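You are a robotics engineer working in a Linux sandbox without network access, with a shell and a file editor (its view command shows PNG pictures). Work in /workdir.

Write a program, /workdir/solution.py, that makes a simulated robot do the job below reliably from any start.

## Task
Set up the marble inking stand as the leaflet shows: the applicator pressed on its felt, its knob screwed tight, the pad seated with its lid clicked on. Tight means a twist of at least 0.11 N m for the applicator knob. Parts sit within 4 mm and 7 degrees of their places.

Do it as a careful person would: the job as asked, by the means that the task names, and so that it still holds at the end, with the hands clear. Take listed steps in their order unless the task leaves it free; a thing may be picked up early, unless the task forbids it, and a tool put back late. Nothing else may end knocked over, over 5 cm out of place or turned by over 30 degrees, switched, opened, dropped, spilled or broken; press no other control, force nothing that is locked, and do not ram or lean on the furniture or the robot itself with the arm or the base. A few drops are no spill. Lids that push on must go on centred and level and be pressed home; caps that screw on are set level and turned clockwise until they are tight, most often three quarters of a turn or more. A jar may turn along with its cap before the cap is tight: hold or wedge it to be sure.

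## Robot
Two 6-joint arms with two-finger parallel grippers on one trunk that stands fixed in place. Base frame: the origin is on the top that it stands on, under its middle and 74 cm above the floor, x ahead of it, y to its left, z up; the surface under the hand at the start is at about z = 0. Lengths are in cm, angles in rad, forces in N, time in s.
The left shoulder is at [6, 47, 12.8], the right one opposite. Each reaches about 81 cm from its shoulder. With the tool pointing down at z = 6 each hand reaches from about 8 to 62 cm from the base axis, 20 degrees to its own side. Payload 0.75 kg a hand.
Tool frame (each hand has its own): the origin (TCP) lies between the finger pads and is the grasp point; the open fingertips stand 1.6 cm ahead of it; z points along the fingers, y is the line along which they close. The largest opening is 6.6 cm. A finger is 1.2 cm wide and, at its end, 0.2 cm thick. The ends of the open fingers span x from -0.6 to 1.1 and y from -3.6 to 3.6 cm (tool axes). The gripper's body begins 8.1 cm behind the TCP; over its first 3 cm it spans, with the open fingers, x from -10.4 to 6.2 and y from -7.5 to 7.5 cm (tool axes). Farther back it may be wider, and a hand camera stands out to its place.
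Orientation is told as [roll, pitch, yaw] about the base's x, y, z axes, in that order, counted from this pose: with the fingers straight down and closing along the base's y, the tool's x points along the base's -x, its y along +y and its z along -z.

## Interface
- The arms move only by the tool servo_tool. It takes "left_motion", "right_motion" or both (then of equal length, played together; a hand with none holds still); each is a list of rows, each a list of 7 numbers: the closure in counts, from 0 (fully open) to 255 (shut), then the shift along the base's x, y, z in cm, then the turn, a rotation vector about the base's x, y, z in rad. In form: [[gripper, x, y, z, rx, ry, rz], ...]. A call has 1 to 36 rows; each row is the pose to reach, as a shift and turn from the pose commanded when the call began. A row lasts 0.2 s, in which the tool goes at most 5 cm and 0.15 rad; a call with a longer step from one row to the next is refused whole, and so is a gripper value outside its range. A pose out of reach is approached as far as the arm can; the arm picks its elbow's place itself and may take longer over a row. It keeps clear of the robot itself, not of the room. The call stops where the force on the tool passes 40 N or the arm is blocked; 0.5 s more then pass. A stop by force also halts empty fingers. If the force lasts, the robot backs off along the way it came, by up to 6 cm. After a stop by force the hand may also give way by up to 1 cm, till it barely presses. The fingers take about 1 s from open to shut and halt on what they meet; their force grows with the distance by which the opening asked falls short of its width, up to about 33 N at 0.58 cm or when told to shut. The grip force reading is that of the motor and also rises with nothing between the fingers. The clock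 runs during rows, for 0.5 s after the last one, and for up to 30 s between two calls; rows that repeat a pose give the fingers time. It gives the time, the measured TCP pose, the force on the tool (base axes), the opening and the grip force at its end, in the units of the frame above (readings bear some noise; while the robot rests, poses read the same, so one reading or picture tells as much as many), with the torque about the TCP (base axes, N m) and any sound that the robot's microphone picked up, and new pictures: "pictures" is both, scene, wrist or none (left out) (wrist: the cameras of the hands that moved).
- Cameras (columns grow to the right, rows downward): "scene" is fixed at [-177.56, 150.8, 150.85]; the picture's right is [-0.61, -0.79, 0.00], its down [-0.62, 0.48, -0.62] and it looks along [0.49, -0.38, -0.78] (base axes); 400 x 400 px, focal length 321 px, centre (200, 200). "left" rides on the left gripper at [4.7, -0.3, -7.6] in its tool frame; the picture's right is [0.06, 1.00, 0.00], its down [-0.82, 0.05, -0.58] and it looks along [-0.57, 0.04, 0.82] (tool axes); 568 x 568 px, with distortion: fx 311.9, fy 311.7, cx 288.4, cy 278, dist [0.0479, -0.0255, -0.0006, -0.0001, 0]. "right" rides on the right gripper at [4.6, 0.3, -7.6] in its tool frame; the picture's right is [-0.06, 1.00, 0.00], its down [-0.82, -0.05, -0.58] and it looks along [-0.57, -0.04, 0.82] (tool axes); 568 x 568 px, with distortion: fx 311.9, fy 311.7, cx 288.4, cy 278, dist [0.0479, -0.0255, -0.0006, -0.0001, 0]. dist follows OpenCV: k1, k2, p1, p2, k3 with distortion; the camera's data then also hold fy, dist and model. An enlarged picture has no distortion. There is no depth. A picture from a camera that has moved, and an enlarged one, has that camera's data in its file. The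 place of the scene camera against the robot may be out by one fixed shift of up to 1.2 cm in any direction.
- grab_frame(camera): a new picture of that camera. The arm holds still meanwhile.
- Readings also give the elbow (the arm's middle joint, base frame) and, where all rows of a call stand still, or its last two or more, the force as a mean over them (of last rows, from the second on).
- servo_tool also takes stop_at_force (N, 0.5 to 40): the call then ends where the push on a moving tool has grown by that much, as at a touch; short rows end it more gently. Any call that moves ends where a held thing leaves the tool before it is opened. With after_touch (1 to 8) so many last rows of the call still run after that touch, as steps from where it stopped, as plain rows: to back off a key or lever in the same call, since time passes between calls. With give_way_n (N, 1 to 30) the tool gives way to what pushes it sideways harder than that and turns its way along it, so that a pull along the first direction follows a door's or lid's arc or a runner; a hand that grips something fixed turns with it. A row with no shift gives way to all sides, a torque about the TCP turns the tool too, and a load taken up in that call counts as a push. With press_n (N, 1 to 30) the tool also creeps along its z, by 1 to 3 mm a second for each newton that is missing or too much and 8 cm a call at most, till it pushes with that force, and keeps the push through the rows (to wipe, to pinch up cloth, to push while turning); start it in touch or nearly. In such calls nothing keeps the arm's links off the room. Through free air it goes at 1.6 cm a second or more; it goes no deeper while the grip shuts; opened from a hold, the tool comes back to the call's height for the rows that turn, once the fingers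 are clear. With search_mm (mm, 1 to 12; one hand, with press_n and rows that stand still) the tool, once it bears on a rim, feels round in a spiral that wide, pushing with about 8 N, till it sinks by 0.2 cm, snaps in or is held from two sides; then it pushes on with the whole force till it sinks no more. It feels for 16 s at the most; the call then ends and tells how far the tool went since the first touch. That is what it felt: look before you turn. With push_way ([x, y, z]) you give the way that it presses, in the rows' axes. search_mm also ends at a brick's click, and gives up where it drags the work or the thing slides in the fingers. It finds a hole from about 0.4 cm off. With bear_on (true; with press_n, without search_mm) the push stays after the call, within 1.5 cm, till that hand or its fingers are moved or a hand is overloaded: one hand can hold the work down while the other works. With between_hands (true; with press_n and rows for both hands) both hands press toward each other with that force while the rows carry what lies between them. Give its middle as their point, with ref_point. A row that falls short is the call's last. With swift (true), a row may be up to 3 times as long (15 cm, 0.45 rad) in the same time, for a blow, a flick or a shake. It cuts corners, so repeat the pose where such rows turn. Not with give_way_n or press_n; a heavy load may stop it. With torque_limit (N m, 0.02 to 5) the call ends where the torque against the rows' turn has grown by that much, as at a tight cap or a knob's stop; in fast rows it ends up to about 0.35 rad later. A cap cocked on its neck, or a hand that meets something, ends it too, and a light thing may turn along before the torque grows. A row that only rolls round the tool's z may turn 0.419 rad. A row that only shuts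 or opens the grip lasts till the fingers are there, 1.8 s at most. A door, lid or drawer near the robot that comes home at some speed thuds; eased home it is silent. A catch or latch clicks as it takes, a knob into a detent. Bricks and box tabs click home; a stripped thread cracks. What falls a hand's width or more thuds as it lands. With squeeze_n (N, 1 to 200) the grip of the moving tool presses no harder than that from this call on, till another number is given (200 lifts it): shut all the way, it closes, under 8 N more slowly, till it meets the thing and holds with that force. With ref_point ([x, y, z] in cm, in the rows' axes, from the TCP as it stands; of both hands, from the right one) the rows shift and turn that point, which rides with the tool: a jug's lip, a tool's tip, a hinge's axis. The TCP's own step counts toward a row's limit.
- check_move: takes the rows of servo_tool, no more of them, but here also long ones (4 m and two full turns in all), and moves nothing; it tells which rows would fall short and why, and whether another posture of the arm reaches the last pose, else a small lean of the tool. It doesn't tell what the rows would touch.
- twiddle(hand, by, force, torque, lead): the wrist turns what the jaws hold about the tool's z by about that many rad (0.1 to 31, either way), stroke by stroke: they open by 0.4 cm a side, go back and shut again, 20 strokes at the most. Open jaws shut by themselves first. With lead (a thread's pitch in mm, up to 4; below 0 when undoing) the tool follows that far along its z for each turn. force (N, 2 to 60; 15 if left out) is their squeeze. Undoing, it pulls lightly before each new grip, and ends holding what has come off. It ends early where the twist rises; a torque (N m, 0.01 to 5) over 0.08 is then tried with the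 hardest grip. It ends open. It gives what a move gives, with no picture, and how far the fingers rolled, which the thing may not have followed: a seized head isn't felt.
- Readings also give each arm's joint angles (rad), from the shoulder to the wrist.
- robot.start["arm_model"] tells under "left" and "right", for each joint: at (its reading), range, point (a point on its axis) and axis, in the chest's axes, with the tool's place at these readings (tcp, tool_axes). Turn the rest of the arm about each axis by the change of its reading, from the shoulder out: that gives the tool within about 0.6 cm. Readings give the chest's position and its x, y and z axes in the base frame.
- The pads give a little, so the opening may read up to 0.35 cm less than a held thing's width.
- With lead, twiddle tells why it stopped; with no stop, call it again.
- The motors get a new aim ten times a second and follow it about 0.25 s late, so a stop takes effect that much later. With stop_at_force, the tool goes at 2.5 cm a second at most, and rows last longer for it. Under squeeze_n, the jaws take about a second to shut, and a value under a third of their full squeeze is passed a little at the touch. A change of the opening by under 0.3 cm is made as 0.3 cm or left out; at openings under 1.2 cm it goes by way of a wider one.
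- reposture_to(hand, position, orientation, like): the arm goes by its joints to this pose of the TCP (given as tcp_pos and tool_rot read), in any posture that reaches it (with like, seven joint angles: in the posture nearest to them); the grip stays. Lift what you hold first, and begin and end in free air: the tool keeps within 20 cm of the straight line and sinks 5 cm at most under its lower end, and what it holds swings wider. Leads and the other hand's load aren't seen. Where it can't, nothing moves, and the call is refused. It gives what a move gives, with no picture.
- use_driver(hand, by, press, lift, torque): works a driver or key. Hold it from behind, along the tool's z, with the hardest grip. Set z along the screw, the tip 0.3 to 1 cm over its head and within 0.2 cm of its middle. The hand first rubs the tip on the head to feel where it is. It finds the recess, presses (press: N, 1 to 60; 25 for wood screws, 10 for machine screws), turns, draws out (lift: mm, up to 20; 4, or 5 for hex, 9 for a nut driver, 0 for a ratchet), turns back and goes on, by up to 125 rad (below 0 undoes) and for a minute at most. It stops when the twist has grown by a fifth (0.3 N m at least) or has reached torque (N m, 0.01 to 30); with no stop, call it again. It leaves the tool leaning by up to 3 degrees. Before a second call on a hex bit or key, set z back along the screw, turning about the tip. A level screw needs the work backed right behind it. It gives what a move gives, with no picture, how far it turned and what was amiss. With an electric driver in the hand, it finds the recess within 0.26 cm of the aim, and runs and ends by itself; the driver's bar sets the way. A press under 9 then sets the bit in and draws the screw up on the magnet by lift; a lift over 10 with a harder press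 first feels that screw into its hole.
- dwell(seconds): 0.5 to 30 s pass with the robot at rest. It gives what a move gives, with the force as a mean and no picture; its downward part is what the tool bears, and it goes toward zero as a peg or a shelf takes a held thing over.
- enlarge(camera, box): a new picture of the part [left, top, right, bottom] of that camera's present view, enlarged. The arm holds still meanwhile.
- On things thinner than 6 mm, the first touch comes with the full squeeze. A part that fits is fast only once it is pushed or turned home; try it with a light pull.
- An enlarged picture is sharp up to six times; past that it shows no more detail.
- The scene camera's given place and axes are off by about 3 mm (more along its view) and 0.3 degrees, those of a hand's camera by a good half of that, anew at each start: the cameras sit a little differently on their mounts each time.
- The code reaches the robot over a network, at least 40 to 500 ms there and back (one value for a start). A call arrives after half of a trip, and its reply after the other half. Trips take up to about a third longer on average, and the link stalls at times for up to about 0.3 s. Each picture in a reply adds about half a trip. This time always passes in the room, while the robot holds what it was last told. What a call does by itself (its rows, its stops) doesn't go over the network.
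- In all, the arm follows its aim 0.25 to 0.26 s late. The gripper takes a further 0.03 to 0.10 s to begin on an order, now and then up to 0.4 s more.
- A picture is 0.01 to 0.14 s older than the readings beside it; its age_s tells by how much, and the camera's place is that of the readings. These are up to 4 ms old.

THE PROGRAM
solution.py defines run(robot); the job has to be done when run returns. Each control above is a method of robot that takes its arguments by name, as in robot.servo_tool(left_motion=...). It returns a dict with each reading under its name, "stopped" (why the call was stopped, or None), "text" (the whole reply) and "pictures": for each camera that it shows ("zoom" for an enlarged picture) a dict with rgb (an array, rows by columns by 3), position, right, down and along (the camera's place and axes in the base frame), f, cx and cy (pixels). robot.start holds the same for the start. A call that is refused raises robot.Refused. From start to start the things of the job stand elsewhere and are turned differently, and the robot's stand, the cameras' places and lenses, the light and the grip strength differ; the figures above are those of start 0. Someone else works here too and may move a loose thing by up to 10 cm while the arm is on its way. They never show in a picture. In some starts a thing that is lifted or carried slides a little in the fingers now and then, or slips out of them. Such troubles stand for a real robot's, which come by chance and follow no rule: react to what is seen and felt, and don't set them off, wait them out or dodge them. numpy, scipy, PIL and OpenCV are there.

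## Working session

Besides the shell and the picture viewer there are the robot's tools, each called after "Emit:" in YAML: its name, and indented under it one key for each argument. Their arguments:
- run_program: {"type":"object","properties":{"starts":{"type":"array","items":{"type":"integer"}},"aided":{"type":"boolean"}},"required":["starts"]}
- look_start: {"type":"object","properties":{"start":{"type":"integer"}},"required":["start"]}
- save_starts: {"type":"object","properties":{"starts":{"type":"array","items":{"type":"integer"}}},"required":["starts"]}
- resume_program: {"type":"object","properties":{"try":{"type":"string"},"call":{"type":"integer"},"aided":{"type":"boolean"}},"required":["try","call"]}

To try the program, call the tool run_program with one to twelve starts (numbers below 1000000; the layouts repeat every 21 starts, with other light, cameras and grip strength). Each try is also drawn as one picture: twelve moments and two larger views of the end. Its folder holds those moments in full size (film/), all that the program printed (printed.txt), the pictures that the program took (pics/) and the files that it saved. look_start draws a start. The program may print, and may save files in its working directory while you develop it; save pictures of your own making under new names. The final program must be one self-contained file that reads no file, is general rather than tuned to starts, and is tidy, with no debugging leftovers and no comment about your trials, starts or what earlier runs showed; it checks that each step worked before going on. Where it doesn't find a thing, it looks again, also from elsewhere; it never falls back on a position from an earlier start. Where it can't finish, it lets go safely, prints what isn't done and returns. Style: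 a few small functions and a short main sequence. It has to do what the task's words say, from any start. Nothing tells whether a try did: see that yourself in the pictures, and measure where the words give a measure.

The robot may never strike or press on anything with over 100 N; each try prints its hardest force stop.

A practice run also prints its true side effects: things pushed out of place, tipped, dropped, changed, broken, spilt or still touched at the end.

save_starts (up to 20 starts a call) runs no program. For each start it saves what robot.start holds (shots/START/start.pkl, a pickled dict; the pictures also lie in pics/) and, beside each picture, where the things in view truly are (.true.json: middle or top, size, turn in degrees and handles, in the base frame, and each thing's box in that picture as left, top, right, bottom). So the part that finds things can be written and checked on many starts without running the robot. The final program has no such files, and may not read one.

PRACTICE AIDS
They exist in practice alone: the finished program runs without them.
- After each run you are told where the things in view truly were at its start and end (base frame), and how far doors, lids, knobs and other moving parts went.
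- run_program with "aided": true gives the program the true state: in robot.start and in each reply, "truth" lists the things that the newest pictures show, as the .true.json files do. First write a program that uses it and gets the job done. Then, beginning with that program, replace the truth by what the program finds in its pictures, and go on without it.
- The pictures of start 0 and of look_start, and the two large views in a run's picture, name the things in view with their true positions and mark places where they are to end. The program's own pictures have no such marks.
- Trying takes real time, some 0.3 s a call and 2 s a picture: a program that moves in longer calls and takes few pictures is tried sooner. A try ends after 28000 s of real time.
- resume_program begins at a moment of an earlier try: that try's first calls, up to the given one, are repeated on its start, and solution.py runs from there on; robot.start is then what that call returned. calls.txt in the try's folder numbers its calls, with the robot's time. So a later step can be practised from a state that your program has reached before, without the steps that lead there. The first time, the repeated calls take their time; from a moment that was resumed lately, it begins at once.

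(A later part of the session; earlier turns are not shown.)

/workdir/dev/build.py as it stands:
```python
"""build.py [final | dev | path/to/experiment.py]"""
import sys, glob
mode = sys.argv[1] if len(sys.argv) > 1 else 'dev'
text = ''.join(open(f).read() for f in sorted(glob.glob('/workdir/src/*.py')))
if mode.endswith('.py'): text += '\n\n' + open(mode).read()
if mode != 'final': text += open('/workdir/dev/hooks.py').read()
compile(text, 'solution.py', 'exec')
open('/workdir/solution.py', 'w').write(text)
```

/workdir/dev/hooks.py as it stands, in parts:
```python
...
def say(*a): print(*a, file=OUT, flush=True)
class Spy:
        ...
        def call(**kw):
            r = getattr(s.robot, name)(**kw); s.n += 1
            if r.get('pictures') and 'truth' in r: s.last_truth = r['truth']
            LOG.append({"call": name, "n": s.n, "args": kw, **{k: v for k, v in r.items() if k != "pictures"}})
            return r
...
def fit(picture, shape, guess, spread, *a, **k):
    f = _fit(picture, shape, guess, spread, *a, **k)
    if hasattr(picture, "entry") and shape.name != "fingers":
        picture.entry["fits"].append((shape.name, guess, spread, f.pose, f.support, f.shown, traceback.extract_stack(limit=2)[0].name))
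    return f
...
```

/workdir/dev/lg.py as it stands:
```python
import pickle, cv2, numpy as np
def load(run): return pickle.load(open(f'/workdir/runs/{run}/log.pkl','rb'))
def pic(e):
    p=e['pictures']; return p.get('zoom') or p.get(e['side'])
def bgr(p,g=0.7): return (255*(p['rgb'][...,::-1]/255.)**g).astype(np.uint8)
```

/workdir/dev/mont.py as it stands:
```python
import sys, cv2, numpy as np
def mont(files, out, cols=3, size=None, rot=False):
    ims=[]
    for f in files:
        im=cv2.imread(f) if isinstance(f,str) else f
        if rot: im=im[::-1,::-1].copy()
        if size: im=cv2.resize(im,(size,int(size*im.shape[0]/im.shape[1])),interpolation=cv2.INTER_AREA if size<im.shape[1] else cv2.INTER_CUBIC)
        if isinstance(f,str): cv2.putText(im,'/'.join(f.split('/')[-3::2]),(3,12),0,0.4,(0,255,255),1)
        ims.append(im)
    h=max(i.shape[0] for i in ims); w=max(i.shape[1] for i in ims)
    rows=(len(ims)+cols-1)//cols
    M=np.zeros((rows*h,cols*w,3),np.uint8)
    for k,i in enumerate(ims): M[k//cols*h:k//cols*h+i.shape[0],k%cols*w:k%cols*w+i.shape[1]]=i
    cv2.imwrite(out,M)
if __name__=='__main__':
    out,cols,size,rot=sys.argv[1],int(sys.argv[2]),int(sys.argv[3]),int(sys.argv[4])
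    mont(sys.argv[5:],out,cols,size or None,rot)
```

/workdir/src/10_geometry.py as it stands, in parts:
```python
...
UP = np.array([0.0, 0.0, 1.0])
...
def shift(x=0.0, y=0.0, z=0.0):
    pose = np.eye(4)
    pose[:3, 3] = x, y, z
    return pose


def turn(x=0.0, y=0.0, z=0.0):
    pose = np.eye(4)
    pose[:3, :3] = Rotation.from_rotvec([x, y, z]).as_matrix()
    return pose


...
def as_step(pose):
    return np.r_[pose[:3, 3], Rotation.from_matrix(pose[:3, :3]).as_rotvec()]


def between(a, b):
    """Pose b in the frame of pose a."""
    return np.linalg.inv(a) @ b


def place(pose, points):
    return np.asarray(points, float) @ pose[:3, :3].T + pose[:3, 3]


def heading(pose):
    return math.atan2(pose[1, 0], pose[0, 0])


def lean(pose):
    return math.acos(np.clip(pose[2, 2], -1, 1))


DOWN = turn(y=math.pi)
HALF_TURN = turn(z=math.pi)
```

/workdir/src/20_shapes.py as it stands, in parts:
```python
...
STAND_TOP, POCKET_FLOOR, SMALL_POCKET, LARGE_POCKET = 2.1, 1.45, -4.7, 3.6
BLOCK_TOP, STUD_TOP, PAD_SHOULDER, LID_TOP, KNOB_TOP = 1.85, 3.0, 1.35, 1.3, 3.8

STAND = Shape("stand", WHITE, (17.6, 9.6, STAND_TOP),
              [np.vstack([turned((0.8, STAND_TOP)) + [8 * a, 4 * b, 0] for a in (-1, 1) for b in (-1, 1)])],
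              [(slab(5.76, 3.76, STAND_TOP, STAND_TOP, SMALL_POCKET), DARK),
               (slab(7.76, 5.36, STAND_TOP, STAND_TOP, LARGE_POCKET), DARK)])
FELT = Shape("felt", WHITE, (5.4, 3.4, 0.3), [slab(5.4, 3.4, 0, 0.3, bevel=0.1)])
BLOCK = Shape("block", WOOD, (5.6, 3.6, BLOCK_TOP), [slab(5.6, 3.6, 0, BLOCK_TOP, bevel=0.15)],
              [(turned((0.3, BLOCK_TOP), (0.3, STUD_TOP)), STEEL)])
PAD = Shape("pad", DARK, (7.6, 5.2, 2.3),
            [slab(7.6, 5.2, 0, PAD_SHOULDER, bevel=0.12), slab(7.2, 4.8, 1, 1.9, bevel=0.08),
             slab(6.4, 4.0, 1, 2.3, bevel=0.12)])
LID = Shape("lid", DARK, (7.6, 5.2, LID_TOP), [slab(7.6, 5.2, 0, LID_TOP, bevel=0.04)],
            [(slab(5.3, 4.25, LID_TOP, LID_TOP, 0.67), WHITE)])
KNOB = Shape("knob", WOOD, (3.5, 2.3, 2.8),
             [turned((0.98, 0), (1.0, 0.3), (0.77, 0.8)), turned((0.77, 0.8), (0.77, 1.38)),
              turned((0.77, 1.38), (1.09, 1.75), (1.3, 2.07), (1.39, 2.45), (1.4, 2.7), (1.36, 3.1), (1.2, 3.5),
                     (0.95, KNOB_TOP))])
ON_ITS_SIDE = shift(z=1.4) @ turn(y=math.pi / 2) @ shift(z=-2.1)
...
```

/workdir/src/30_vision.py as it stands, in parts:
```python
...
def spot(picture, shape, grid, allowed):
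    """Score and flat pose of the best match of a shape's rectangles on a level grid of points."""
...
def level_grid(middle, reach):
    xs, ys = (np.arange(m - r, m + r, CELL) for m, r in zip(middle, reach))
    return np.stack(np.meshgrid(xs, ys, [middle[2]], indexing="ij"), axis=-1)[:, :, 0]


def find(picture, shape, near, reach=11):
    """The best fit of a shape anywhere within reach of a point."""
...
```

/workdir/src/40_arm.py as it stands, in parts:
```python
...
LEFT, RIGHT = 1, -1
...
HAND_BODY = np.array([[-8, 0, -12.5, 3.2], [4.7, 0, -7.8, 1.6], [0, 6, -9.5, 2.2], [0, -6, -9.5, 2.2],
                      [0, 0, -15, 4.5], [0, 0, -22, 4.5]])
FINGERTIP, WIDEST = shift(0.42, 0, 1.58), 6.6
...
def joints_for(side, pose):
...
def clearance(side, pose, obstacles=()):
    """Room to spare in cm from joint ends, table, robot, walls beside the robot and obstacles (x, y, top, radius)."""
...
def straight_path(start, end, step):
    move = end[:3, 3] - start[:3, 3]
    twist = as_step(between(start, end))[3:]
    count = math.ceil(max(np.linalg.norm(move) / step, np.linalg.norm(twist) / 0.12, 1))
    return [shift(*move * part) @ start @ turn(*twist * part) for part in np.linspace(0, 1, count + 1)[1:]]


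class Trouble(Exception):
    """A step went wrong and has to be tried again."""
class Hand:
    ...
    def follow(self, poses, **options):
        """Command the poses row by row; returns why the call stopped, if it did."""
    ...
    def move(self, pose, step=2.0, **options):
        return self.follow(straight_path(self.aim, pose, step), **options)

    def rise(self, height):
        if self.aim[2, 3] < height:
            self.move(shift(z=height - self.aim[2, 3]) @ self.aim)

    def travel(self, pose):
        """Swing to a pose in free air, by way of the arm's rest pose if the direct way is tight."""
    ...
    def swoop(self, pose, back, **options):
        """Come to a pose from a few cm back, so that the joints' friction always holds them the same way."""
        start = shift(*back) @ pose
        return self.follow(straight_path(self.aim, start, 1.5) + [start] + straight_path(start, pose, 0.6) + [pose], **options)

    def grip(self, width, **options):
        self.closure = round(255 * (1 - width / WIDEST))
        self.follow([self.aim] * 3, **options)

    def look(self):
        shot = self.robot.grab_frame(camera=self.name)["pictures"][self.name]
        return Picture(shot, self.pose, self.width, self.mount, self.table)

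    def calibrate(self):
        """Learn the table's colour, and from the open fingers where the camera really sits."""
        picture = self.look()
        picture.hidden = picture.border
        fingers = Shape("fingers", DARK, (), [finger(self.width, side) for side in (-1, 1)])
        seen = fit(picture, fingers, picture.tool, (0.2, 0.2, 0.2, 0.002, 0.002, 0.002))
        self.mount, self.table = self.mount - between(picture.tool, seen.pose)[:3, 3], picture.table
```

View /tmp/m.png

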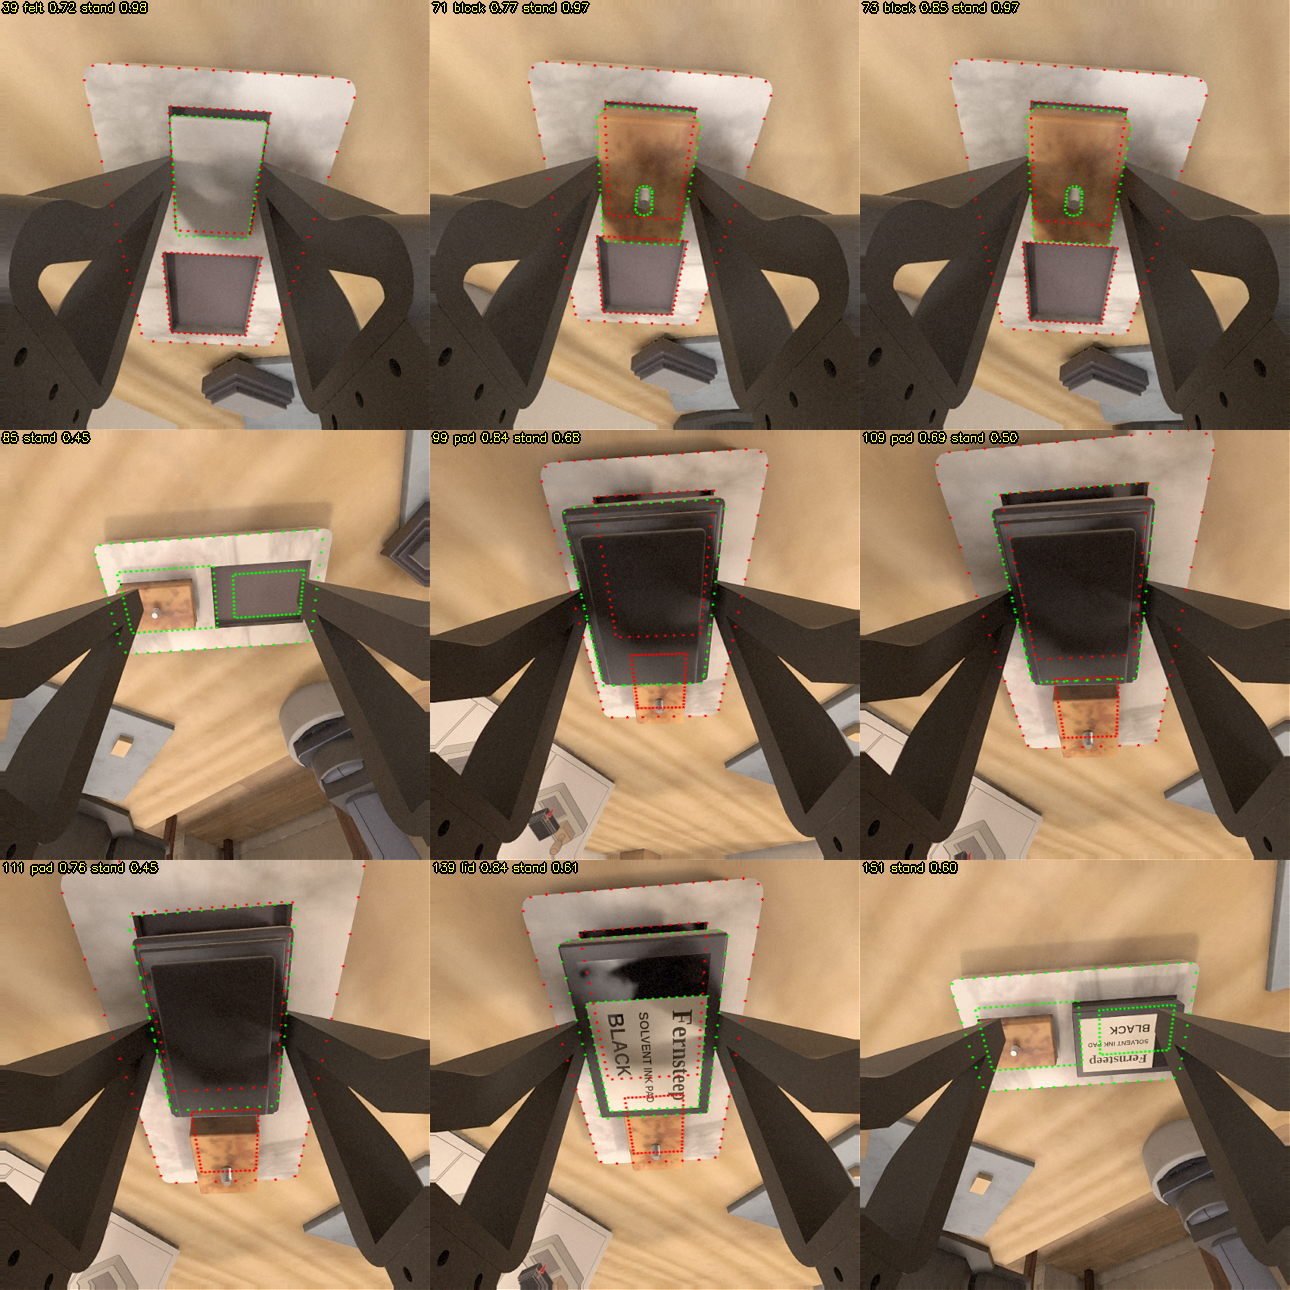

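```bash
cd /workdir
python3 - <<'E'
import sys; sys.path.insert(0,'/workdir/dev')
from lg import *
L=load('012_start3')
print(L[143].keys())
for e in L:
    if 'heard' in e['text']: print(e['n'],[l for l in e['text'].split('\n') if 'heard' in l], e.get('heard'))
print([ (t) for t in L[-1]['truth'] if 'lid' in t['name'] or 'block' in t['name']])
E
cat runs/012_start3/printed.txt | head; tail -3 runs/012_start3/calls.txt; python3 dev/show.py 012_start3 57 61 65 96 111 132 crop=284,180,150
```

```text
dict_keys(['call', 'n', 'args', 'stopped', 'text', 't', 'left_tcp_pos', 'left_tool_rot', 'left_wrist_force', 'left_moment', 'left_gripper_width', 'left_grasp_force', 'left_joint angles', 'left_elbow', 'right_tcp_pos', 'right_tool_rot', 'right_wrist_force', 'right_moment', 'right_gripper_width', 'right_grasp_force', 'right_joint angles', 'right_elbow', "right joints allow a turn about the tool's z of", 'chest position', 'chest axes', 'truth'])
142 ['heard: snap'] snap
[{'name': 'applicator block', 'centre': [23.3, 2.1, 3.2], 'size': [5.6, 3.6, 3.0], 'yaw': -129.0, 'tilt': 0, 'foot_top_z': [1.7, 4.7]}, {'name': 'solvent pad lid', 'centre': [18.0, -4.1, 3.5], 'size': [7.6, 5.2, 1.3], 'yaw': 51.0, 'tilt': 0, 'foot_top_z': [2.8, 4.1]}]
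149 335.9 s grab_frame
150 337.8 s servo_tool
151 338.2 s grab_frame
```

View /tmp/m.png

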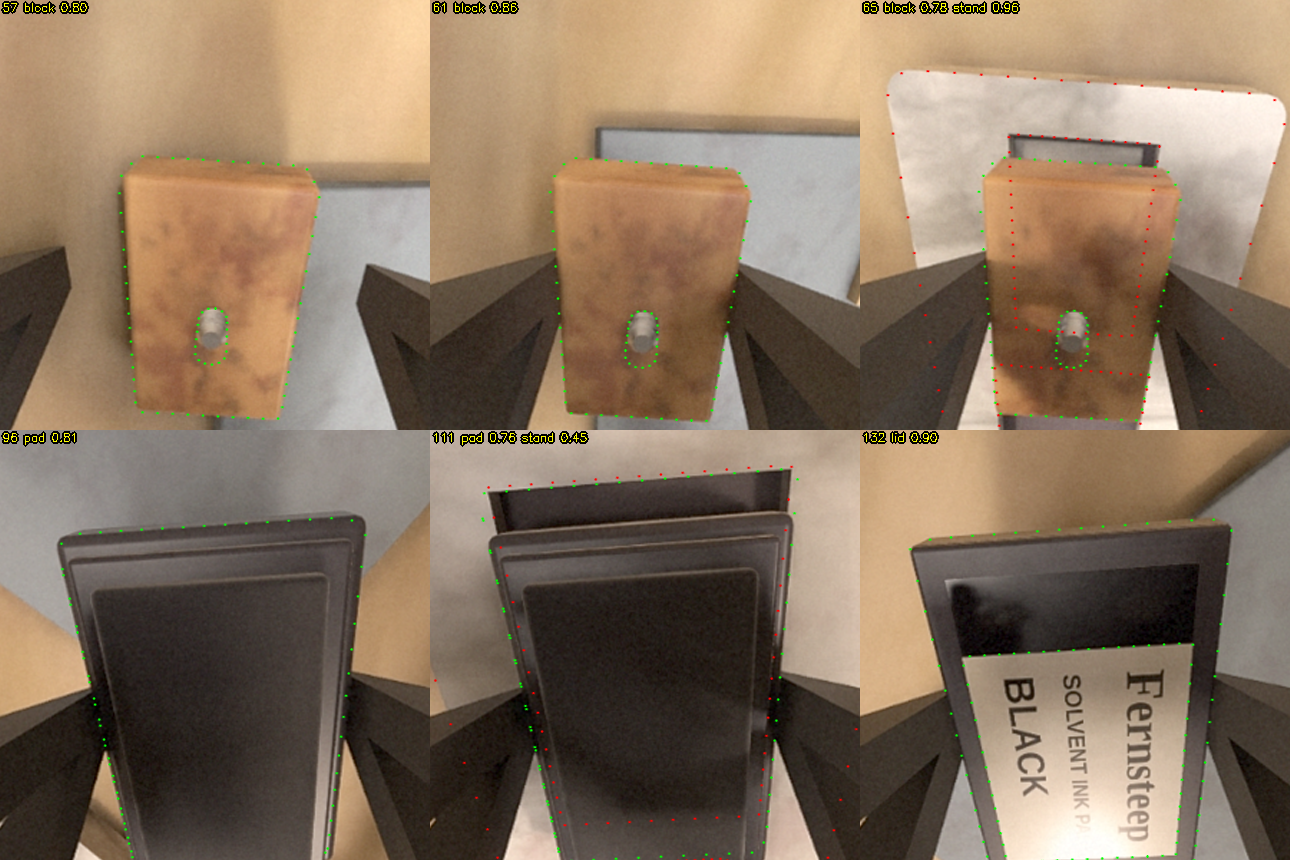

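```bash
cd /workdir; python3 - <<'E'
s=open('src/20_shapes.py').read()
s=s.replace("= 1.85, 3.0, 1.35","= 2.1, 2.9, 1.35")
open('src/20_shapes.py','w').write(s)
E
cat > src/50_job.py <<'E'


# ---------------------------------------------------------------- finding things

SURVEY = [(27, 25), (10, 25)]


class Bench:
    """The two hands, where each thing was last seen, and what already sits in the stand."""

    def __init__(self, robot):
        self.hands = [Hand(robot, LEFT), Hand(robot, RIGHT)]
        self.known, self.stand, self.seated = {}, {}, {}

    def hand_for(self, shape):
        hand, other = self.hands if self.known[shape][1, 3] > 0 else self.hands[::-1]
        if not np.allclose(other.aim, other.rest):
            other.rise(14)
            other.travel(other.rest)
        return hand

    def on_stand(self, stand):
        return [(shape, stand @ pose) for shape, pose in self.seated.items() if shape is not FELT]


def survey(bench):
    pictures = []
    for hand in bench.hands:
        for x, y in SURVEY:
            hand.travel(shift(x, y * hand.side, 32) @ turn(y=0.2) @ DOWN)
            if hand.table is None:
                hand.calibrate()
            pictures.append(hand.look())
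        hand.travel(hand.rest)
    grid = level_grid((12, 0, 1.7), (26, 48))
    allowed = (np.hypot(grid[..., 0], grid[..., 1]) > 8) & (np.hypot(grid[..., 0] - 6, abs(grid[..., 1]) - 47) > 10.5)
    for shape in (STAND, LID, PAD, BLOCK, FELT, KNOB):
        score, flat = max((spot(picture, shape, grid, allowed) for picture in pictures), key=lambda found: found[0])
        bench.known[shape] = shift(z=-1.5) @ flat
        allowed &= (np.abs(place(np.linalg.inv(flat), grid))[..., :2] > np.array(shape.size[:2]) / 2 + 1.2).any(axis=-1)


def comfort(hand, *tools):
    """How well tool poses suit the arm: room to spare first, then a hand that stays near and little wrist roll."""
    room = min(clearance(hand.side, tool) for tool in tools)
    ahead = max((place(tool, HAND_BODY[:, :3])[:, 0] + HAND_BODY[:, 3]).max() for tool in tools)
    return 2 * min(room, 2) - 0.2 * max(0, ahead - 30) - 0.1 * abs(joints_for(hand.side, tools[0])[5])


def middle(shape, pose):
    return place(pose, [0, 0, 2.1 if shape is KNOB else 0])


def look_over(hand, point, headings, height):
    views = [shift(*point[:2], 1) @ turn(z=angle) @ turn(y=pitch, x=roll) @ DOWN @ shift(1.5, 0, -height)
             for angle, pitch, roll in product(headings, (0, 0.3, -0.3), (0, 0.3, -0.3))]
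    hand.rise(12)
    hand.travel(max(views, key=lambda view: comfort(hand, view) - 3 * lean(view @ DOWN)))
    return hand.look()


def study_stand(bench, hand):
    pose = bench.stand.get(hand, bench.known[STAND])
    for _ in range(3):
        picture = look_over(hand, pose[:3, 3], heading(pose) + np.array([0.5, -0.5]) * math.pi, 14)
        seen = fit(picture, STAND, pose, (0.5, 0.5, 0.5, 0.03, 0.03, 0.05), bench.on_stand(pose))
        if hand not in bench.stand or seen.support < 0.75:
            pose = find(picture, STAND, pose[:3, 3]).pose
            seen = max((fit(picture, STAND, guess, (0.3, 0.3, 0.5, 0.05, 0.05, 0.05), bench.on_stand(guess))
                        for guess in (pose, pose @ HALF_TURN)), key=lambda found: found.support)
        pose = seen.pose
        say("stand", as_step(pose), round(seen.support, 2), round(seen.shown, 2))
        if seen.support > 0.7 and np.linalg.norm(between(hand.pose, pose)[:2, 3] - [-1.5, 0]) < 2:
            bench.stand[hand] = bench.known[STAND] = pose
            return picture
    raise Trouble("the stand is not to be seen")


def locate(bench, hand, shape):
    pose = bench.known[shape]
    for _ in range(4):
        point = middle(shape, pose)
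        headings = heading(pose) + np.array([0, math.pi]) if shape is not KNOB else np.arange(8) * math.pi / 4
        seen = find(look_over(hand, point, headings, 12), shape, point)
        say(shape.name, "far", as_step(seen.pose), round(seen.support, 2), round(seen.shown, 2), "lean", round(math.degrees(lean(seen.pose))), "room", round(clearance(hand.side, hand.aim), 1))
        if seen.support < 0.5:
            break
        pose = bench.known[shape] = seen.pose
        if seen.shown > 0.9 and np.linalg.norm(middle(shape, pose)[:2] - point[:2]) < 2.5:
            return pose
    raise Trouble(f"the {shape.name} is not where it was")


# ---------------------------------------------------------------- taking

TIP_HEIGHT = {FELT: -0.15, BLOCK: 0.7, PAD: 0.6, LID: 0.4}
KNOB_HEAD = 2.7


def flat_grasps(shape):
    """Tool poses in a flat thing's frame, the plainest first."""
    return [turn(z=flip) @ shift(-0.4, 0, TIP_HEIGHT[shape]) @ turn(y=pitch) @ DOWN @ np.linalg.inv(FINGERTIP)
            for pitch, flip in product((0, 0.15, -0.15, 0.3, -0.3, 0.45, -0.45), (0, math.pi))]


def side_grasp(slant, flip=0.0, roll=0.0):
    """On the head of a lying knob; the tool leans by slant toward the knob's top."""
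    return (shift(z=KNOB_HEAD) @ turn(z=roll) @ turn(y=slant - math.pi / 2) @ turn(z=flip) @ DOWN @ shift(z=0.75)
            @ np.linalg.inv(FINGERTIP))


def top_grasp(spin):
    return shift(z=KNOB_HEAD) @ turn(z=spin) @ DOWN @ shift(z=-0.3)


def grasp_merit(hand, tool):
    return comfort(hand, tool, tool @ shift(z=-7)) - 3 * lean(tool @ DOWN)


def loose(shape, size):
    return np.array([1, 1, 1, 0.2, 0.2, 1e-3 if shape is KNOB else 0.15]) * size


def take(bench, hand, shape, pose, grasp):
    """Close in on a thing while watching it, grip it and lift it; returns its pose in the tool frame."""
    hand.travel(pose @ grasp @ shift(z=-10))
    for back, doubt in ((7, 0.7), (3.5, 0.4), (0, 0.2)):
        tool = pose @ grasp @ shift(z=-back)
        if back == 0:
            tool = tool @ between(hand.pose, hand.aim)
        if hand.swoop(tool, -(3 if back else 4.5) * tool[:3, 2], stop_at_force=None):
            raise Trouble(f"the fingers met something on their way to the {shape.name}")
        seen = fit(hand.look(), shape, pose, loose(shape, doubt))
        say(shape.name, back, as_step(between(seen.pose @ grasp, hand.pose)), round(seen.support, 2), round(seen.shown, 2), "room", round(clearance(hand.side, hand.aim), 1))
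        if seen.support < 0.5:
            raise Trouble(f"the {shape.name} has moved")
        pose = seen.pose
    hand.grip(0, squeeze_n=4 if shape is FELT else 200)
    held = between(hand.pose, pose)
    hand.follow(straight_path(hand.aim, shift(z=5) @ hand.aim, 1.5) + [shift(z=5) @ hand.aim])
    held = in_hand(hand, shape, held, 0.3)
    say("held", as_step(held @ grasp), hand.width, hand.reading[hand.name + "_grasp_force"])
    return held


def in_hand(hand, shape, held, doubt):
    seen = fit(hand.look(), shape, hand.pose @ held, loose(shape, doubt))
    say("  in hand", as_step(between(hand.pose @ held, seen.pose)), round(seen.support, 2), round(seen.shown, 2))
    return between(hand.pose, seen.pose)


# ---------------------------------------------------------------- placing

ASIDE = {FELT: (0, 0), BLOCK: (0.8, 0), PAD: (1.0, 0), LID: (1.2, 0), KNOB: (0, 5)}


def line_up(bench, hand, shape, held, goal, gap, play):
    """Bring a held thing to hover by gap over goal (stand frame); returns the command that puts it there."""
    stand, hover = bench.stand[hand], shift(z=gap) @ goal
    bias = np.eye(4)
    hand.rise(9)
    hand.travel(stand @ shift(z=5) @ hover @ np.linalg.inv(held))
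    for attempt in range(8):
        lift = 0 if attempt else 1.5
        aim = bias @ stand @ shift(z=lift) @ hover @ np.linalg.inv(held)
        hand.swoop(shift(z=3 - lift) @ aim @ shift(*ASIDE[shape]), np.zeros(3))
        held = in_hand(hand, shape, held, 0.15)
        aim = bias @ stand @ shift(z=lift) @ hover @ np.linalg.inv(held)
        hand.swoop(aim, (3 - lift) * stand[:3, 2])
        part = hand.pose @ held
        seen = fit(hand.look(), STAND, stand, (0.3, 0.3, 0.3, 0.01, 0.01, 0.02), [(shape, part), *bench.on_stand(stand)])
        stand = seen.pose
        miss = as_step(between(stand @ shift(z=lift) @ hover, part))
        say("hover", lift, miss[:3] * 10, np.degrees(miss[3:]), "stand", round(seen.support, 2), round(seen.shown, 2), truth(hand, shape))
        bias = aim @ np.linalg.inv(hand.pose)
        if not lift and np.abs(miss[:2]).max() < play and abs(miss[2]) < 0.15 and abs(miss[5]) < play / 4:
            break
    bench.stand[hand] = stand
    return aim, held


def release(hand, width):
    hand.grip(min(WIDEST, width + 1.2), squeeze_n=200)
    hand.move(hand.aim @ shift(z=-5), 1.0)
    hand.grip(WIDEST)


def put_flat(bench, shape, x, z, gap, sink, press):
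    hand = bench.hand_for(shape)
    study_stand(bench, hand)
    pose = locate(bench, hand, shape)
    held = take(bench, hand, shape, pose, max(flat_grasps(shape), key=lambda grasp: grasp_merit(hand, pose @ grasp)))
    stand = bench.stand[hand]

    def merit(goal):
        tool = stand @ goal @ np.linalg.inv(held)
        return comfort(hand, tool) + 0.5 * np.sign(-x) * between(stand, tool)[0, 0] * -1

    goal = max((shift(x, 0, z) @ flip for flip in (np.eye(4), HALF_TURN)), key=merit)
    aim, held = line_up(bench, hand, shape, held, goal, gap, 0.04)
    up = bench.stand[hand][:3, 2]
    if sink:
        say("down", hand.swoop(shift(*-sink * up) @ aim, (3 + sink) * up), hand.reading[hand.name + "_wrist_force"], hand.reading.get("heard"))
    if press:
        hand.follow([hand.aim] * 10, press_n=press)
        say("press", hand.reading[hand.name + "_wrist_force"], hand.reading.get("heard"), as_step(between(hand.aim, hand.pose)))
        hand.aim = hand.pose
    if shape is BLOCK and LIFT_TEST:
        hand.move(shift(z=2) @ hand.aim, 1.0)
        hand.look()
        say("lift test", truth(hand, BLOCK), truth(hand, FELT))
        hand.move(shift(z=-2.1) @ hand.aim, 0.6)
    release(hand, shape.size[1])
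    bench.seated[shape] = goal
    picture = study_stand(bench, hand)
    seen = fit(picture, shape, bench.stand[hand] @ goal, loose(shape, 0.2))
    miss = as_step(between(bench.stand[hand] @ goal, seen.pose))
    say("left", miss[:3] * 10, np.degrees(miss[3:]), round(seen.support, 2), truth(hand, shape))


def set_knob_down(bench, hand, held, goal):
    stand = bench.stand[hand]
    tool = stand @ goal @ np.linalg.inv(held)
    hand.rise(10)
    hand.travel(shift(z=2) @ tool @ shift(z=-9))
    held = in_hand(hand, KNOB, held, 0.2)
    for back, doubt in ((9, 0.8), (4, 0.4)):
        tool = stand @ goal @ np.linalg.inv(held)
        hand.swoop(shift(z=1.5) @ tool @ shift(z=-back), 2 * UP)
        seen = fit(hand.look(), STAND, stand, np.array([1, 1, 1, 0.05, 0.05, 0.05]) * doubt, [(KNOB, hand.pose @ held), *bench.on_stand(stand)])
        say("set down", as_step(between(stand, seen.pose)), round(seen.support, 2), round(seen.shown, 2), "room", round(clearance(hand.side, tool), 1))
        stand = seen.pose
    tool = stand @ goal @ np.linalg.inv(held)
    hand.swoop(shift(z=-0.1) @ tool @ between(hand.pose, hand.aim), 3 * UP)
    hand.look()
    say("down", as_step(between(tool, hand.pose)), hand.reading[hand.name + "_wrist_force"], truth(hand, KNOB))
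    release(hand, 2.8)
    bench.known[KNOB] = stand @ goal


def fit_knob(bench):
    spins = [turn(z=angle) for angle in np.arange(24) * math.pi / 12]
    spot_ = shift(LARGE_POCKET, 0, POCKET_FLOOR)
    hand = bench.hand_for(KNOB)
    study_stand(bench, hand)
    for _ in range(5):
        pose, stand = locate(bench, hand, KNOB), bench.stand[hand]
        if lean(pose) < 0.6:
            break
        slanted = max((side_grasp(slant, math.pi, roll) for slant, roll in product((0.55, 0.65), (0, 0.25, -0.25))), key=lambda grasp: grasp_merit(hand, pose @ grasp))
        if comfort(hand, pose @ slanted, pose @ slanted @ shift(z=-7)) > 2:
            held = take(bench, hand, KNOB, pose, slanted)
            goal = max((spot_ @ spin for spin in spins), key=lambda goal: comfort(hand, stand @ goal @ np.linalg.inv(held)) + 0.05 * np.linalg.norm(between(stand @ shift(SMALL_POCKET), stand @ goal @ np.linalg.inv(held) @ shift(z=-8))[:2, 3]))
        else:
            grasp = max((side_grasp(slant, flip, roll) for slant, flip, roll in product((0, 0.2, -0.2, -0.4), (0, math.pi), (0, 0.25, -0.25))), key=lambda grasp: grasp_merit(hand, pose @ grasp))
            held = take(bench, hand, KNOB, pose, grasp)
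            goal = max((spot_ @ spin @ ON_ITS_SIDE for spin in spins), key=lambda goal: comfort(hand, stand @ goal @ side_grasp(0.6, math.pi), stand @ goal @ np.linalg.inv(held)))
        set_knob_down(bench, hand, held, goal)
    stand = bench.stand[hand]
    pose = shift(*pose[:3, 3]) @ shift(*-stand[:3, 3]) @ stand
    grasp = max((top_grasp(spin) for spin in np.arange(4) * math.pi / 2), key=lambda grasp: comfort(hand, pose @ grasp))
    held = take(bench, hand, KNOB, pose, grasp)
    goal = bench.seated[BLOCK] @ shift(z=BLOCK_TOP)
    goal = max((goal @ spin for spin in spins[::6]), key=lambda goal: comfort(hand, stand @ goal @ np.linalg.inv(held)))
    aim, held = line_up(bench, hand, KNOB, held, goal, STUD_TOP - BLOCK_TOP + 0.4, 0.04)
    up = bench.stand[hand][:3, 2]
    say("down", hand.swoop(shift(*-0.7 * up) @ aim, 3.7 * up), hand.reading[hand.name + "_wrist_force"], hand.reading.get("heard"))
    hand.look()
    say(truth(hand, KNOB), truth(hand, BLOCK))


LIFT_TEST = True


def truth(hand, shape):
    return [(t["centre"], t["yaw"], t["tilt"]) for t in hand.robot.last_truth if shape.name == t["name"].split()[-1]]


def run(robot):
    bench = Bench(robot)
    survey(bench)
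    put_flat(bench, FELT, SMALL_POCKET, POCKET_FLOOR, 0.95, 0, 0)
    put_flat(bench, BLOCK, SMALL_POCKET, POCKET_FLOOR + 0.3, 0.7, 0.75, 18)
    fit_knob(bench)
E
sed -i 's/, stop_at_force=None//' src/50_job.py
python3 - <<'E'
import sys; sys.path.insert(0,'/workdir/dev')
from dv import *
for f in (0,math.pi):
    T=ON_ITS_SIDE@side_grasp(0.6,f); print(f,'tcp',T[:3,3],'toolz',T[:3,2],'cam',place(T,[4.7,0,-7.6]))
E
python3 dev/build.py dev
```

```text
0 tcp [1.42 0.   1.85] toolz [-0.56  0.   -0.83] cam [ 1.83  0.   10.77]
3.141592653589793 tcp [0.72 0.   2.32] toolz [-0.56  0.   -0.83] cam [ 8.89 -0.    5.94]
```

```bash
cd /workdir; sed -i 's/side_grasp(slant, math.pi, roll)/side_grasp(slant, 0, roll)/; s/side_grasp(0.6, math.pi)/side_grasp(0.6)/' src/50_job.py; python3 dev/build.py dev
```

```text
(no output)
```

Emit:
run_program:
  starts: [3]
  aided: true

```text
start 3: the program ran to its end; ended at 236 s after 112 calls; force stops 0; side effects: none; picture: runs/013_start3/film.png
truly, at the start (base frame, cm): marble inking stand middle [20.2, -1.3, 1.1], turned -129.0 degrees; applicator block middle [28.4, 22.3, 2.0], turned 107.0 degrees; small solvent pad middle [12.3, -17.7, 2.0], turned -74.0 degrees; applicator parts board middle [16.6, 26.9, 0.8], turned -73.0 degrees; craft foil roll middle [68.0, -53.0, 7.5], turned 90.0 degrees; solvent pad board middle [15.7, -27.6, 0.4], turned -116.0 degrees; inking leaflet middle [46.9, -7.8, 13.3], turned -103.0 degrees
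truly, at the end (base frame, cm): marble inking stand middle [20.1, -1.2, 1.1], turned -128.0 degrees; applicator knob middle [14.2, 30.3, 2.1], turned -3.0 degrees; solvent pad lid middle [22.8, -31.9, 1.5], turned 122.0 degrees; applicator parts board middle [16.6, 26.9, 0.8], turned -73.0 degrees; solvent pad board middle [15.7, -27.6, 0.4], turned -116.0 degrees; inking leaflet middle [46.9, -7.8, 13.3], turned -103.0 degrees
Traceback (most recent call last):
  File "solution.py", line 764, in run
    _run(Spy(robot))
    ~~~~^^^^^^^^^^^^
  File "solution.py", line 731, in run
    fit_knob(bench)
    ~~~~~~~~^^^^^^^
  File "solution.py", line 699, in fit_knob
    held = take(bench, hand, KNOB, pose, slanted)
  File "solution.py", line 583, in take
    raise Trouble(f"the {shape.name} has moved")
<run_path>.Trouble: the knob has moved
```

```bash
cd /workdir; cat runs/013_start3/out.txt; python3 dev/show.py 013_start3
```

```text
stand [19.73 -2.   -0.03 -0.02 -0.02 -2.28] 0.87 0.92
felt far [13.46 20.73  1.55 -0.03 -0.01 -1.31] 1.0 1.0 lean 2 room 7.5
felt 7 [ 0.02 -0.   -7.31  0.01 -0.01  0.01] 1.0 1.0 room 8.7
felt 3.5 [-0.02  0.02 -3.89  0.01 -0.01 -0.  ] 1.0 1.0 room 10.8
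felt 0 [-0.02 -0.04  0.04 -0.    0.    0.  ] 0.99 1.0 room 7.8
  in hand [ 0.   -0.05 -0.04 -0.02 -0.01 -0.  ] 0.82 0.75
held [-0.07  0.   -0.15  0.02 -0.02 -0.  ] 3.36 4.8
  in hand [-0.01 -0.01  0.04 -0.    0.   -0.  ] 0.65 0.76
hover 1.5 [ 2.4   1.33 -0.38] [-1.35 -0.66 -0.47] stand 0.97 0.56 [([23.1, 2.1, 4.1], -129.0, 2)]
  in hand [-0.01  0.01  0.1   0.02 -0.03  0.01] 0.72 0.75
hover 0 [-1.06  1.26  1.85] [ 0.14 -0.07  0.47] stand 0.98 0.58 [([23.3, 2.4, 2.7], -128.0, 3)]
  in hand [ 0.04  0.01  0.04 -0.01  0.01 -0.  ] 0.64 0.74
hover 0 [ 1.18 -0.48  2.1 ] [ 0.03 -0.17 -0.21] stand 0.97 0.63 [([23.0, 2.4, 2.7], -129.0, 2)]
  in hand [-0.03  0.01  0.01 -0.01  0.   -0.  ] 0.65 0.75
hover 0 [-0.5  -0.13  2.15] [-0.08 -0.04  0.01] stand 0.97 0.63 [([23.1, 2.4, 2.7], -129.0, 2)]
  in hand [ 0.   -0.03 -0.03 -0.01 -0.   -0.  ] 0.62 0.75
hover 0 [-0.06  0.73  1.21] [ 0.34 -0.01  0.6 ] stand 0.95 0.62 [([23.2, 2.3, 2.6], -128.0, 1)]
  in hand [-0.    0.04 -0.   -0.01  0.   -0.  ] 0.63 0.75
hover 0 [0.01 2.03 1.6 ] [ 0.   -0.04 -0.25] stand 0.96 0.66 [([23.2, 2.3, 2.6], -128.0, 1)]
  in hand [ 0.02  0.    0.03  0.    0.   -0.  ] 0.65 0.74
hover 0 [-1.07 -0.83  2.85] [-0.14  0.12 -1.34] stand 0.98 0.62 [([23.0, 2.7, 2.7], -129.0, 2)]
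  in hand [-0.    0.01 -0.01 -0.   -0.   -0.  ] 0.6 0.74
hover 0 [0.67 0.42 2.48] [-0.09 -0.3  -0.02] stand 0.96 0.64 [([23.0, 2.5, 2.7], -128.0, 1)]
stand [19.68 -1.89 -0.   -0.01 -0.02 -2.26] 0.95 0.9
left [-0.72  1.28 -1.95] [-1.94  0.48 -0.06] 1.0 [([23.0, 2.5, 1.6], -128.0, 0)]
stand [19.69 -1.89  0.01 -0.01 -0.02 -2.26] 0.91 0.91
block far [27.65 21.44  0.27 -0.36  0.25 -1.3 ] 0.94 1.0 lean 23 room 12.2
block 7 [ 0.28  0.02 -6.47  0.05 -0.07 -0.  ] 0.79 1.0 room 11.3
block 3.5 [ 0.03  0.04 -3.99  0.   -0.   -0.  ] 0.79 1.0 room 9.5
block 0 [-0.02  0.18 -0.25  0.01  0.02 -0.  ] 0.8 1.0 room 5.9
  in hand [ 0.01  0.07  0.06 -0.    0.    0.01] 0.84 0.82
held [ 0.01 -0.06  0.04 -0.01 -0.02 -0.  ] 3.51 23.9
  in hand [ 0.13  0.01 -0.1  -0.01 -0.05 -0.  ] 0.82 0.83
hover 1.5 [ 2.61  0.39 -0.58] [-1.53 -0.72 -0.46] stand 0.95 0.48 [([23.0, 2.3, 5.5], 52.0, 1)]
  in hand [-0.02 -0.01  0.05 -0.    0.    0.01] 0.8 0.83
hover 0 [-1.16  0.65  0.67] [-0.17 -0.06  0.17] stand 0.97 0.52 [([23.2, 2.6, 4.0], 52.0, 1)]
  in hand [-0.05  0.02  0.04  0.   -0.    0.  ] 0.8 0.82
hover 0 [ 0.4   0.38 -0.85] [-0.14 -0.17 -0.05] stand 0.96 0.52 [([23.0, 2.5, 3.8], 52.0, 1)]
down None [1.9, 1.4, 4.9] None
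press [-2.8, 8.8, 17.3] None [ 0.13  0.06 -0.11  0.01 -0.01 -0.01]
lift test [([23.0, 2.6, 3.4], 52.0, 1)] [([22.9, 2.7, 1.8], -128.0, 1)]
stand [19.7  -1.88  0.01 -0.   -0.02 -2.26] 0.86 0.6
left [ 0.39  0.07 -0.89] [ 1.08 -1.96 -0.29] 0.94 [([22.9, 2.5, 3.2], 53.0, 0)]
stand [19.68 -1.92 -0.01 -0.01 -0.02 -2.26] 0.84 0.57
knob far [18.78 35.32  2.29  1.92  0.43 -2.02] 0.72 1.0 lean 87 room 7.1
knob 7 [-0.53  0.23 -6.94 -0.   -0.02  0.02] 0.0 1.0 room 6.3
Traceback (most recent call last):
  File "solution.py", line 764, in run
    _run(Spy(robot))
    ~~~~^^^^^^^^^^^^
  File "solution.py", line 731, in run
    fit_knob(bench)
    ~~~~~~~~^^^^^^^
  File "solution.py", line 699, in fit_knob
    held = take(bench, hand, KNOB, pose, slanted)
  File "solution.py", line 583, in take
    raise Trouble(f"the {shape.name} has moved")
<run_path>.Trouble: the knob has moved

[(2, ''), (3, ''), (5, ''), (8, ''), (9, ''), (11, ''), (14, 'st'), (16, 'fe'), (19, 'fe'), (21, 'fe'), (23, 'fe'), (26, 'fe'), (30, 'fe'), (32, 'st'), (34, 'fe'), (36, 'st'), (38, 'fe'), (40, 'st'), (42, 'fe'), (44, 'st'), (46, 'fe'), (48, 'st'), (50, 'fe'), (52, 'st'), (54, 'fe'), (56, 'st'), (58, 'fe'), (60, 'st'), (66, 'stfe'), (68, 'st'), (70, 'bl'), (73, 'bl'), (75, 'bl'), (77, 'bl'), (80, 'bl'), (84, 'bl'), (86, 'st'), (88, 'bl'), (90, 'st'), (92, 'bl'), (94, 'st'), (98, ''), (105, 'stbl'), (107, 'st'), (109, 'kn'), (112, 'kn')]
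```

```bash
cd /workdir; python3 - <<'E'
import sys; sys.path.insert(0,'/workdir/dev')
from lg import *
np.set_printoptions(precision=2,suppress=True,linewidth=200)
L=load('013_start3')
c=np.zeros(3); p0=None
for e in L:
    if e['call']!='servo_tool' or 'left_motion' not in e['args']: continue
    c=c+np.array(e['args']['left_motion'][-1][1:4])
    if p0 is None: p0=np.array(e['left_tcp_pos'])-c
    if e['n']>88: print(e['n'],{k:v for k,v in e['args'].items() if k not in('left_motion','pictures')},len(e['args']['left_motion']),np.array(e['args']['left_motion'][-1][1:4]),e['left_tcp_pos'],'pos-cmd',np.array(e['left_tcp_pos'])-c-p0,e['left_wrist_force'],e['t'])
E
```

```text
89 {} 9 [-0.51 -0.62 -2.86] [23.19, 2.6, 5.04] pos-cmd [-0.    0.09  0.2 ] [0.9, -0.6, 1.2] 184.6
91 {} 5 [0.38 0.55 2.75] [23.16, 3.46, 6.15] pos-cmd [-0.41  0.41 -1.44] [0.2, -1.6, -4.5] 187.4
93 {} 9 [-0.55 -0.62 -2.85] [23.03, 2.48, 4.84] pos-cmd [0.01 0.05 0.11] [-0.5, -0.1, 1.4] 190.9
95 {} 12 [ 0.01 -0.02 -0.75] [23.07, 2.5, 4.23] pos-cmd [0.04 0.09 0.25] [1.9, 1.4, 4.9] 194.9
96 {'press_n': 18} 10 [0. 0. 0.] [23.09, 2.37, 4.11] pos-cmd [ 0.06 -0.04  0.13] [-2.8, 8.8, 17.3] 198.0
97 {} 2 [0. 0. 2.] [23.0, 2.56, 4.31] pos-cmd [-0.03  0.15 -1.67] [0.5, -0.4, -4.2] 199.3
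99 {} 4 [ 0.   0.  -2.1] [23.01, 2.36, 4.1] pos-cmd [-0.02 -0.05  0.22] [-1.8, 7.2, 20.8] 201.8
100 {'squeeze_n': 200} 3 [0. 0. 0.] [23.0, 2.36, 4.11] pos-cmd [-0.03 -0.05  0.23] [-0.1, 0.5, -0.6] 203.9
101 {} 6 [0.63 1.04 4.85] [23.16, 3.59, 6.49] pos-cmd [-0.5   0.14 -2.24] [0.7, -0.5, -3.9] 206.1
102 {} 3 [0. 0. 0.] [23.21, 3.6, 6.62] pos-cmd [-0.45  0.15 -2.11] [1.0, -1.8, -3.1] 208.1
103 {} 2 [0.   0.   3.14] [23.27, 3.48, 9.57] pos-cmd [-0.39  0.03 -2.3 ] [0.7, -1.8, -2.7] 209.5
104 {} 26 [-5.03 -3.98  3.  ] [18.52, -0.54, 13.65] pos-cmd [-0.11 -0.01 -1.22] [-1.6, 6.4, -1.9] 215.7
106 {} 2 [-0.15 -0.36  0.  ] [18.37, -0.91, 13.72] pos-cmd [-0.11 -0.02 -1.15] [-2.6, 8.6, -1.9] 217.7
108 {} 36 [ 0.45 33.68 -2.09] [18.72, 32.49, 12.02] pos-cmd [-0.21 -0.31 -0.76] [3.4, -2.7, -0.6] 226.7
110 {} 20 [-6.72 -2.95 -1.42] [12.05, 29.56, 10.85] pos-cmd [-0.16 -0.29 -0.51] [0.6, -0.1, 1.0] 232.6
111 {} 9 [ 1.03  1.18 -2.56] [12.94, 30.71, 8.41] pos-cmd [-0.3  -0.32 -0.39] [-0.8, -0.2, 2.6] 235.4
```

```bash
cd /workdir
cat > /tmp/x2.py <<'E'
def run(robot):
    bench=Bench(robot); survey(bench); shape=PAD
    hand=bench.hand_for(shape); study_stand(bench,hand); pose=locate(bench,hand,shape)
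    held=take(bench,hand,shape,pose,max(flat_grasps(shape),key=lambda g:grasp_merit(hand,pose@g)))
    stand=bench.stand[hand]
    goal=max((shift(LARGE_POCKET,0,POCKET_FLOOR)@f for f in (np.eye(4),HALF_TURN)),key=lambda g:comfort(hand,stand@g@np.linalg.inv(held))+0.5*between(stand,stand@g@np.linalg.inv(held))[0,0])
    aim,held=line_up(bench,hand,shape,held,goal,1.5,0.08); stand=bench.stand[hand]; up=stand[:3,2]
    def where(tag):
        part=hand.pose@held
        seen=fit(hand.look(),STAND,stand,(0.3,0.3,0.3,0.005,0.005,0.02),[(shape,part)])
        m=as_step(between(seen.pose@goal,part)); r=as_step(between(stand@goal,part))
        say(tag,'seen',m[:3]*10,np.degrees(m[3:]),'read',r[:3]*10,round(seen.support,2),truth(hand,shape))
    def sw(aim,back,step):
        top=shift(*back*up)@aim
        hand.follow(straight_path(hand.aim,top,1.5)+[top]+straight_path(top,aim,step)+[aim])
    for back,step in ((3,.6),(5,.6),(5,1.2),(5,.3)):
        for k in range(4):
            sw(aim,back,step); where(f'{back} {step}')
        hand.follow(straight_path(aim,shift(*-.5*up)@aim,step)+[shift(*-.5*up)@aim]); where('   +0.5 down')
    for d in ((.2,0),(0,.2),(-.2,-.2),(0,0)):
        a=shift(*(stand@goal)[:3,:2]@d)@aim
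        sw(a,5,.6); hand.aim=hand.pose; a=hand.aim
        sw(shift(*-1.2*up)@a,5,.6); where(f'landed {d}')
        hand.follow([hand.aim]*3,press_n=8,search_mm=5); say([l for l in hand.reading['text'].split('\n') if not l.startswith(('left','right','chest'))],hand.reading[hand.name+'_wrist_force'])
        where('searched')
        hand.move(shift(z=5)@hand.aim); sw(shift(*2*up)@aim,3,.6); hand.aim=hand.pose
        held=in_hand(hand,shape,held,.15)
        aim,held=line_up(bench,hand,shape,held,goal,1.5,0.1); stand=bench.stand[hand]
E
python3 dev/build.py /tmp/x2.py
```

```text
(no output)
```

Emit:
run_program:
  starts: [5]
  aided: true

```text
start 5: the program ran to its end; ended at 292 s after 153 calls; force stops 0; side effects: stand pad is still touched; picture: runs/014_start5/film.png
truly, at the start (base frame, cm): marble inking stand middle [22.1, -2.0, 1.1], turned 158.0 degrees; applicator block middle [22.8, 31.4, 1.9], turned -44.0 degrees; small solvent pad middle [5.4, -14.9, 1.7], turned -62.0 degrees; craft foil roll middle [68.0, -53.0, 7.5], turned 90.0 degrees; applicator parts board middle [11.7, 26.6, 0.8], turned -79.0 degrees; inking leaflet middle [48.2, -12.8, 13.3], turned -80.0 degrees; solvent pad board middle [13.5, -24.4, 0.4], turned -110.0 degrees
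truly, at the end (base frame, cm): marble inking stand middle [21.8, -2.9, 1.1], turned 161.0 degrees; white blending felt middle [8.5, 21.4, 1.8], turned -79.0 degrees; applicator block middle [22.8, 31.4, 1.9], turned -44.0 degrees; small solvent pad middle [18.4, -1.8, 4.3], turned -18.0 degrees; applicator knob middle [13.9, 30.2, 2.2], turned -19.0 degrees; solvent pad lid middle [21.9, -16.4, 1.4], turned 150.0 degrees; solvent pad board middle [13.4, -24.4, 0.4], turned -109.0 degrees; applicator parts board middle [11.7, 26.6, 0.8], turned -79.0 degrees; inking leaflet middle [48.2, -12.8, 13.3], turned -80.0 degrees; tile frame middle [38.7, -1.0, -30.1], turned -90.0 degrees
```

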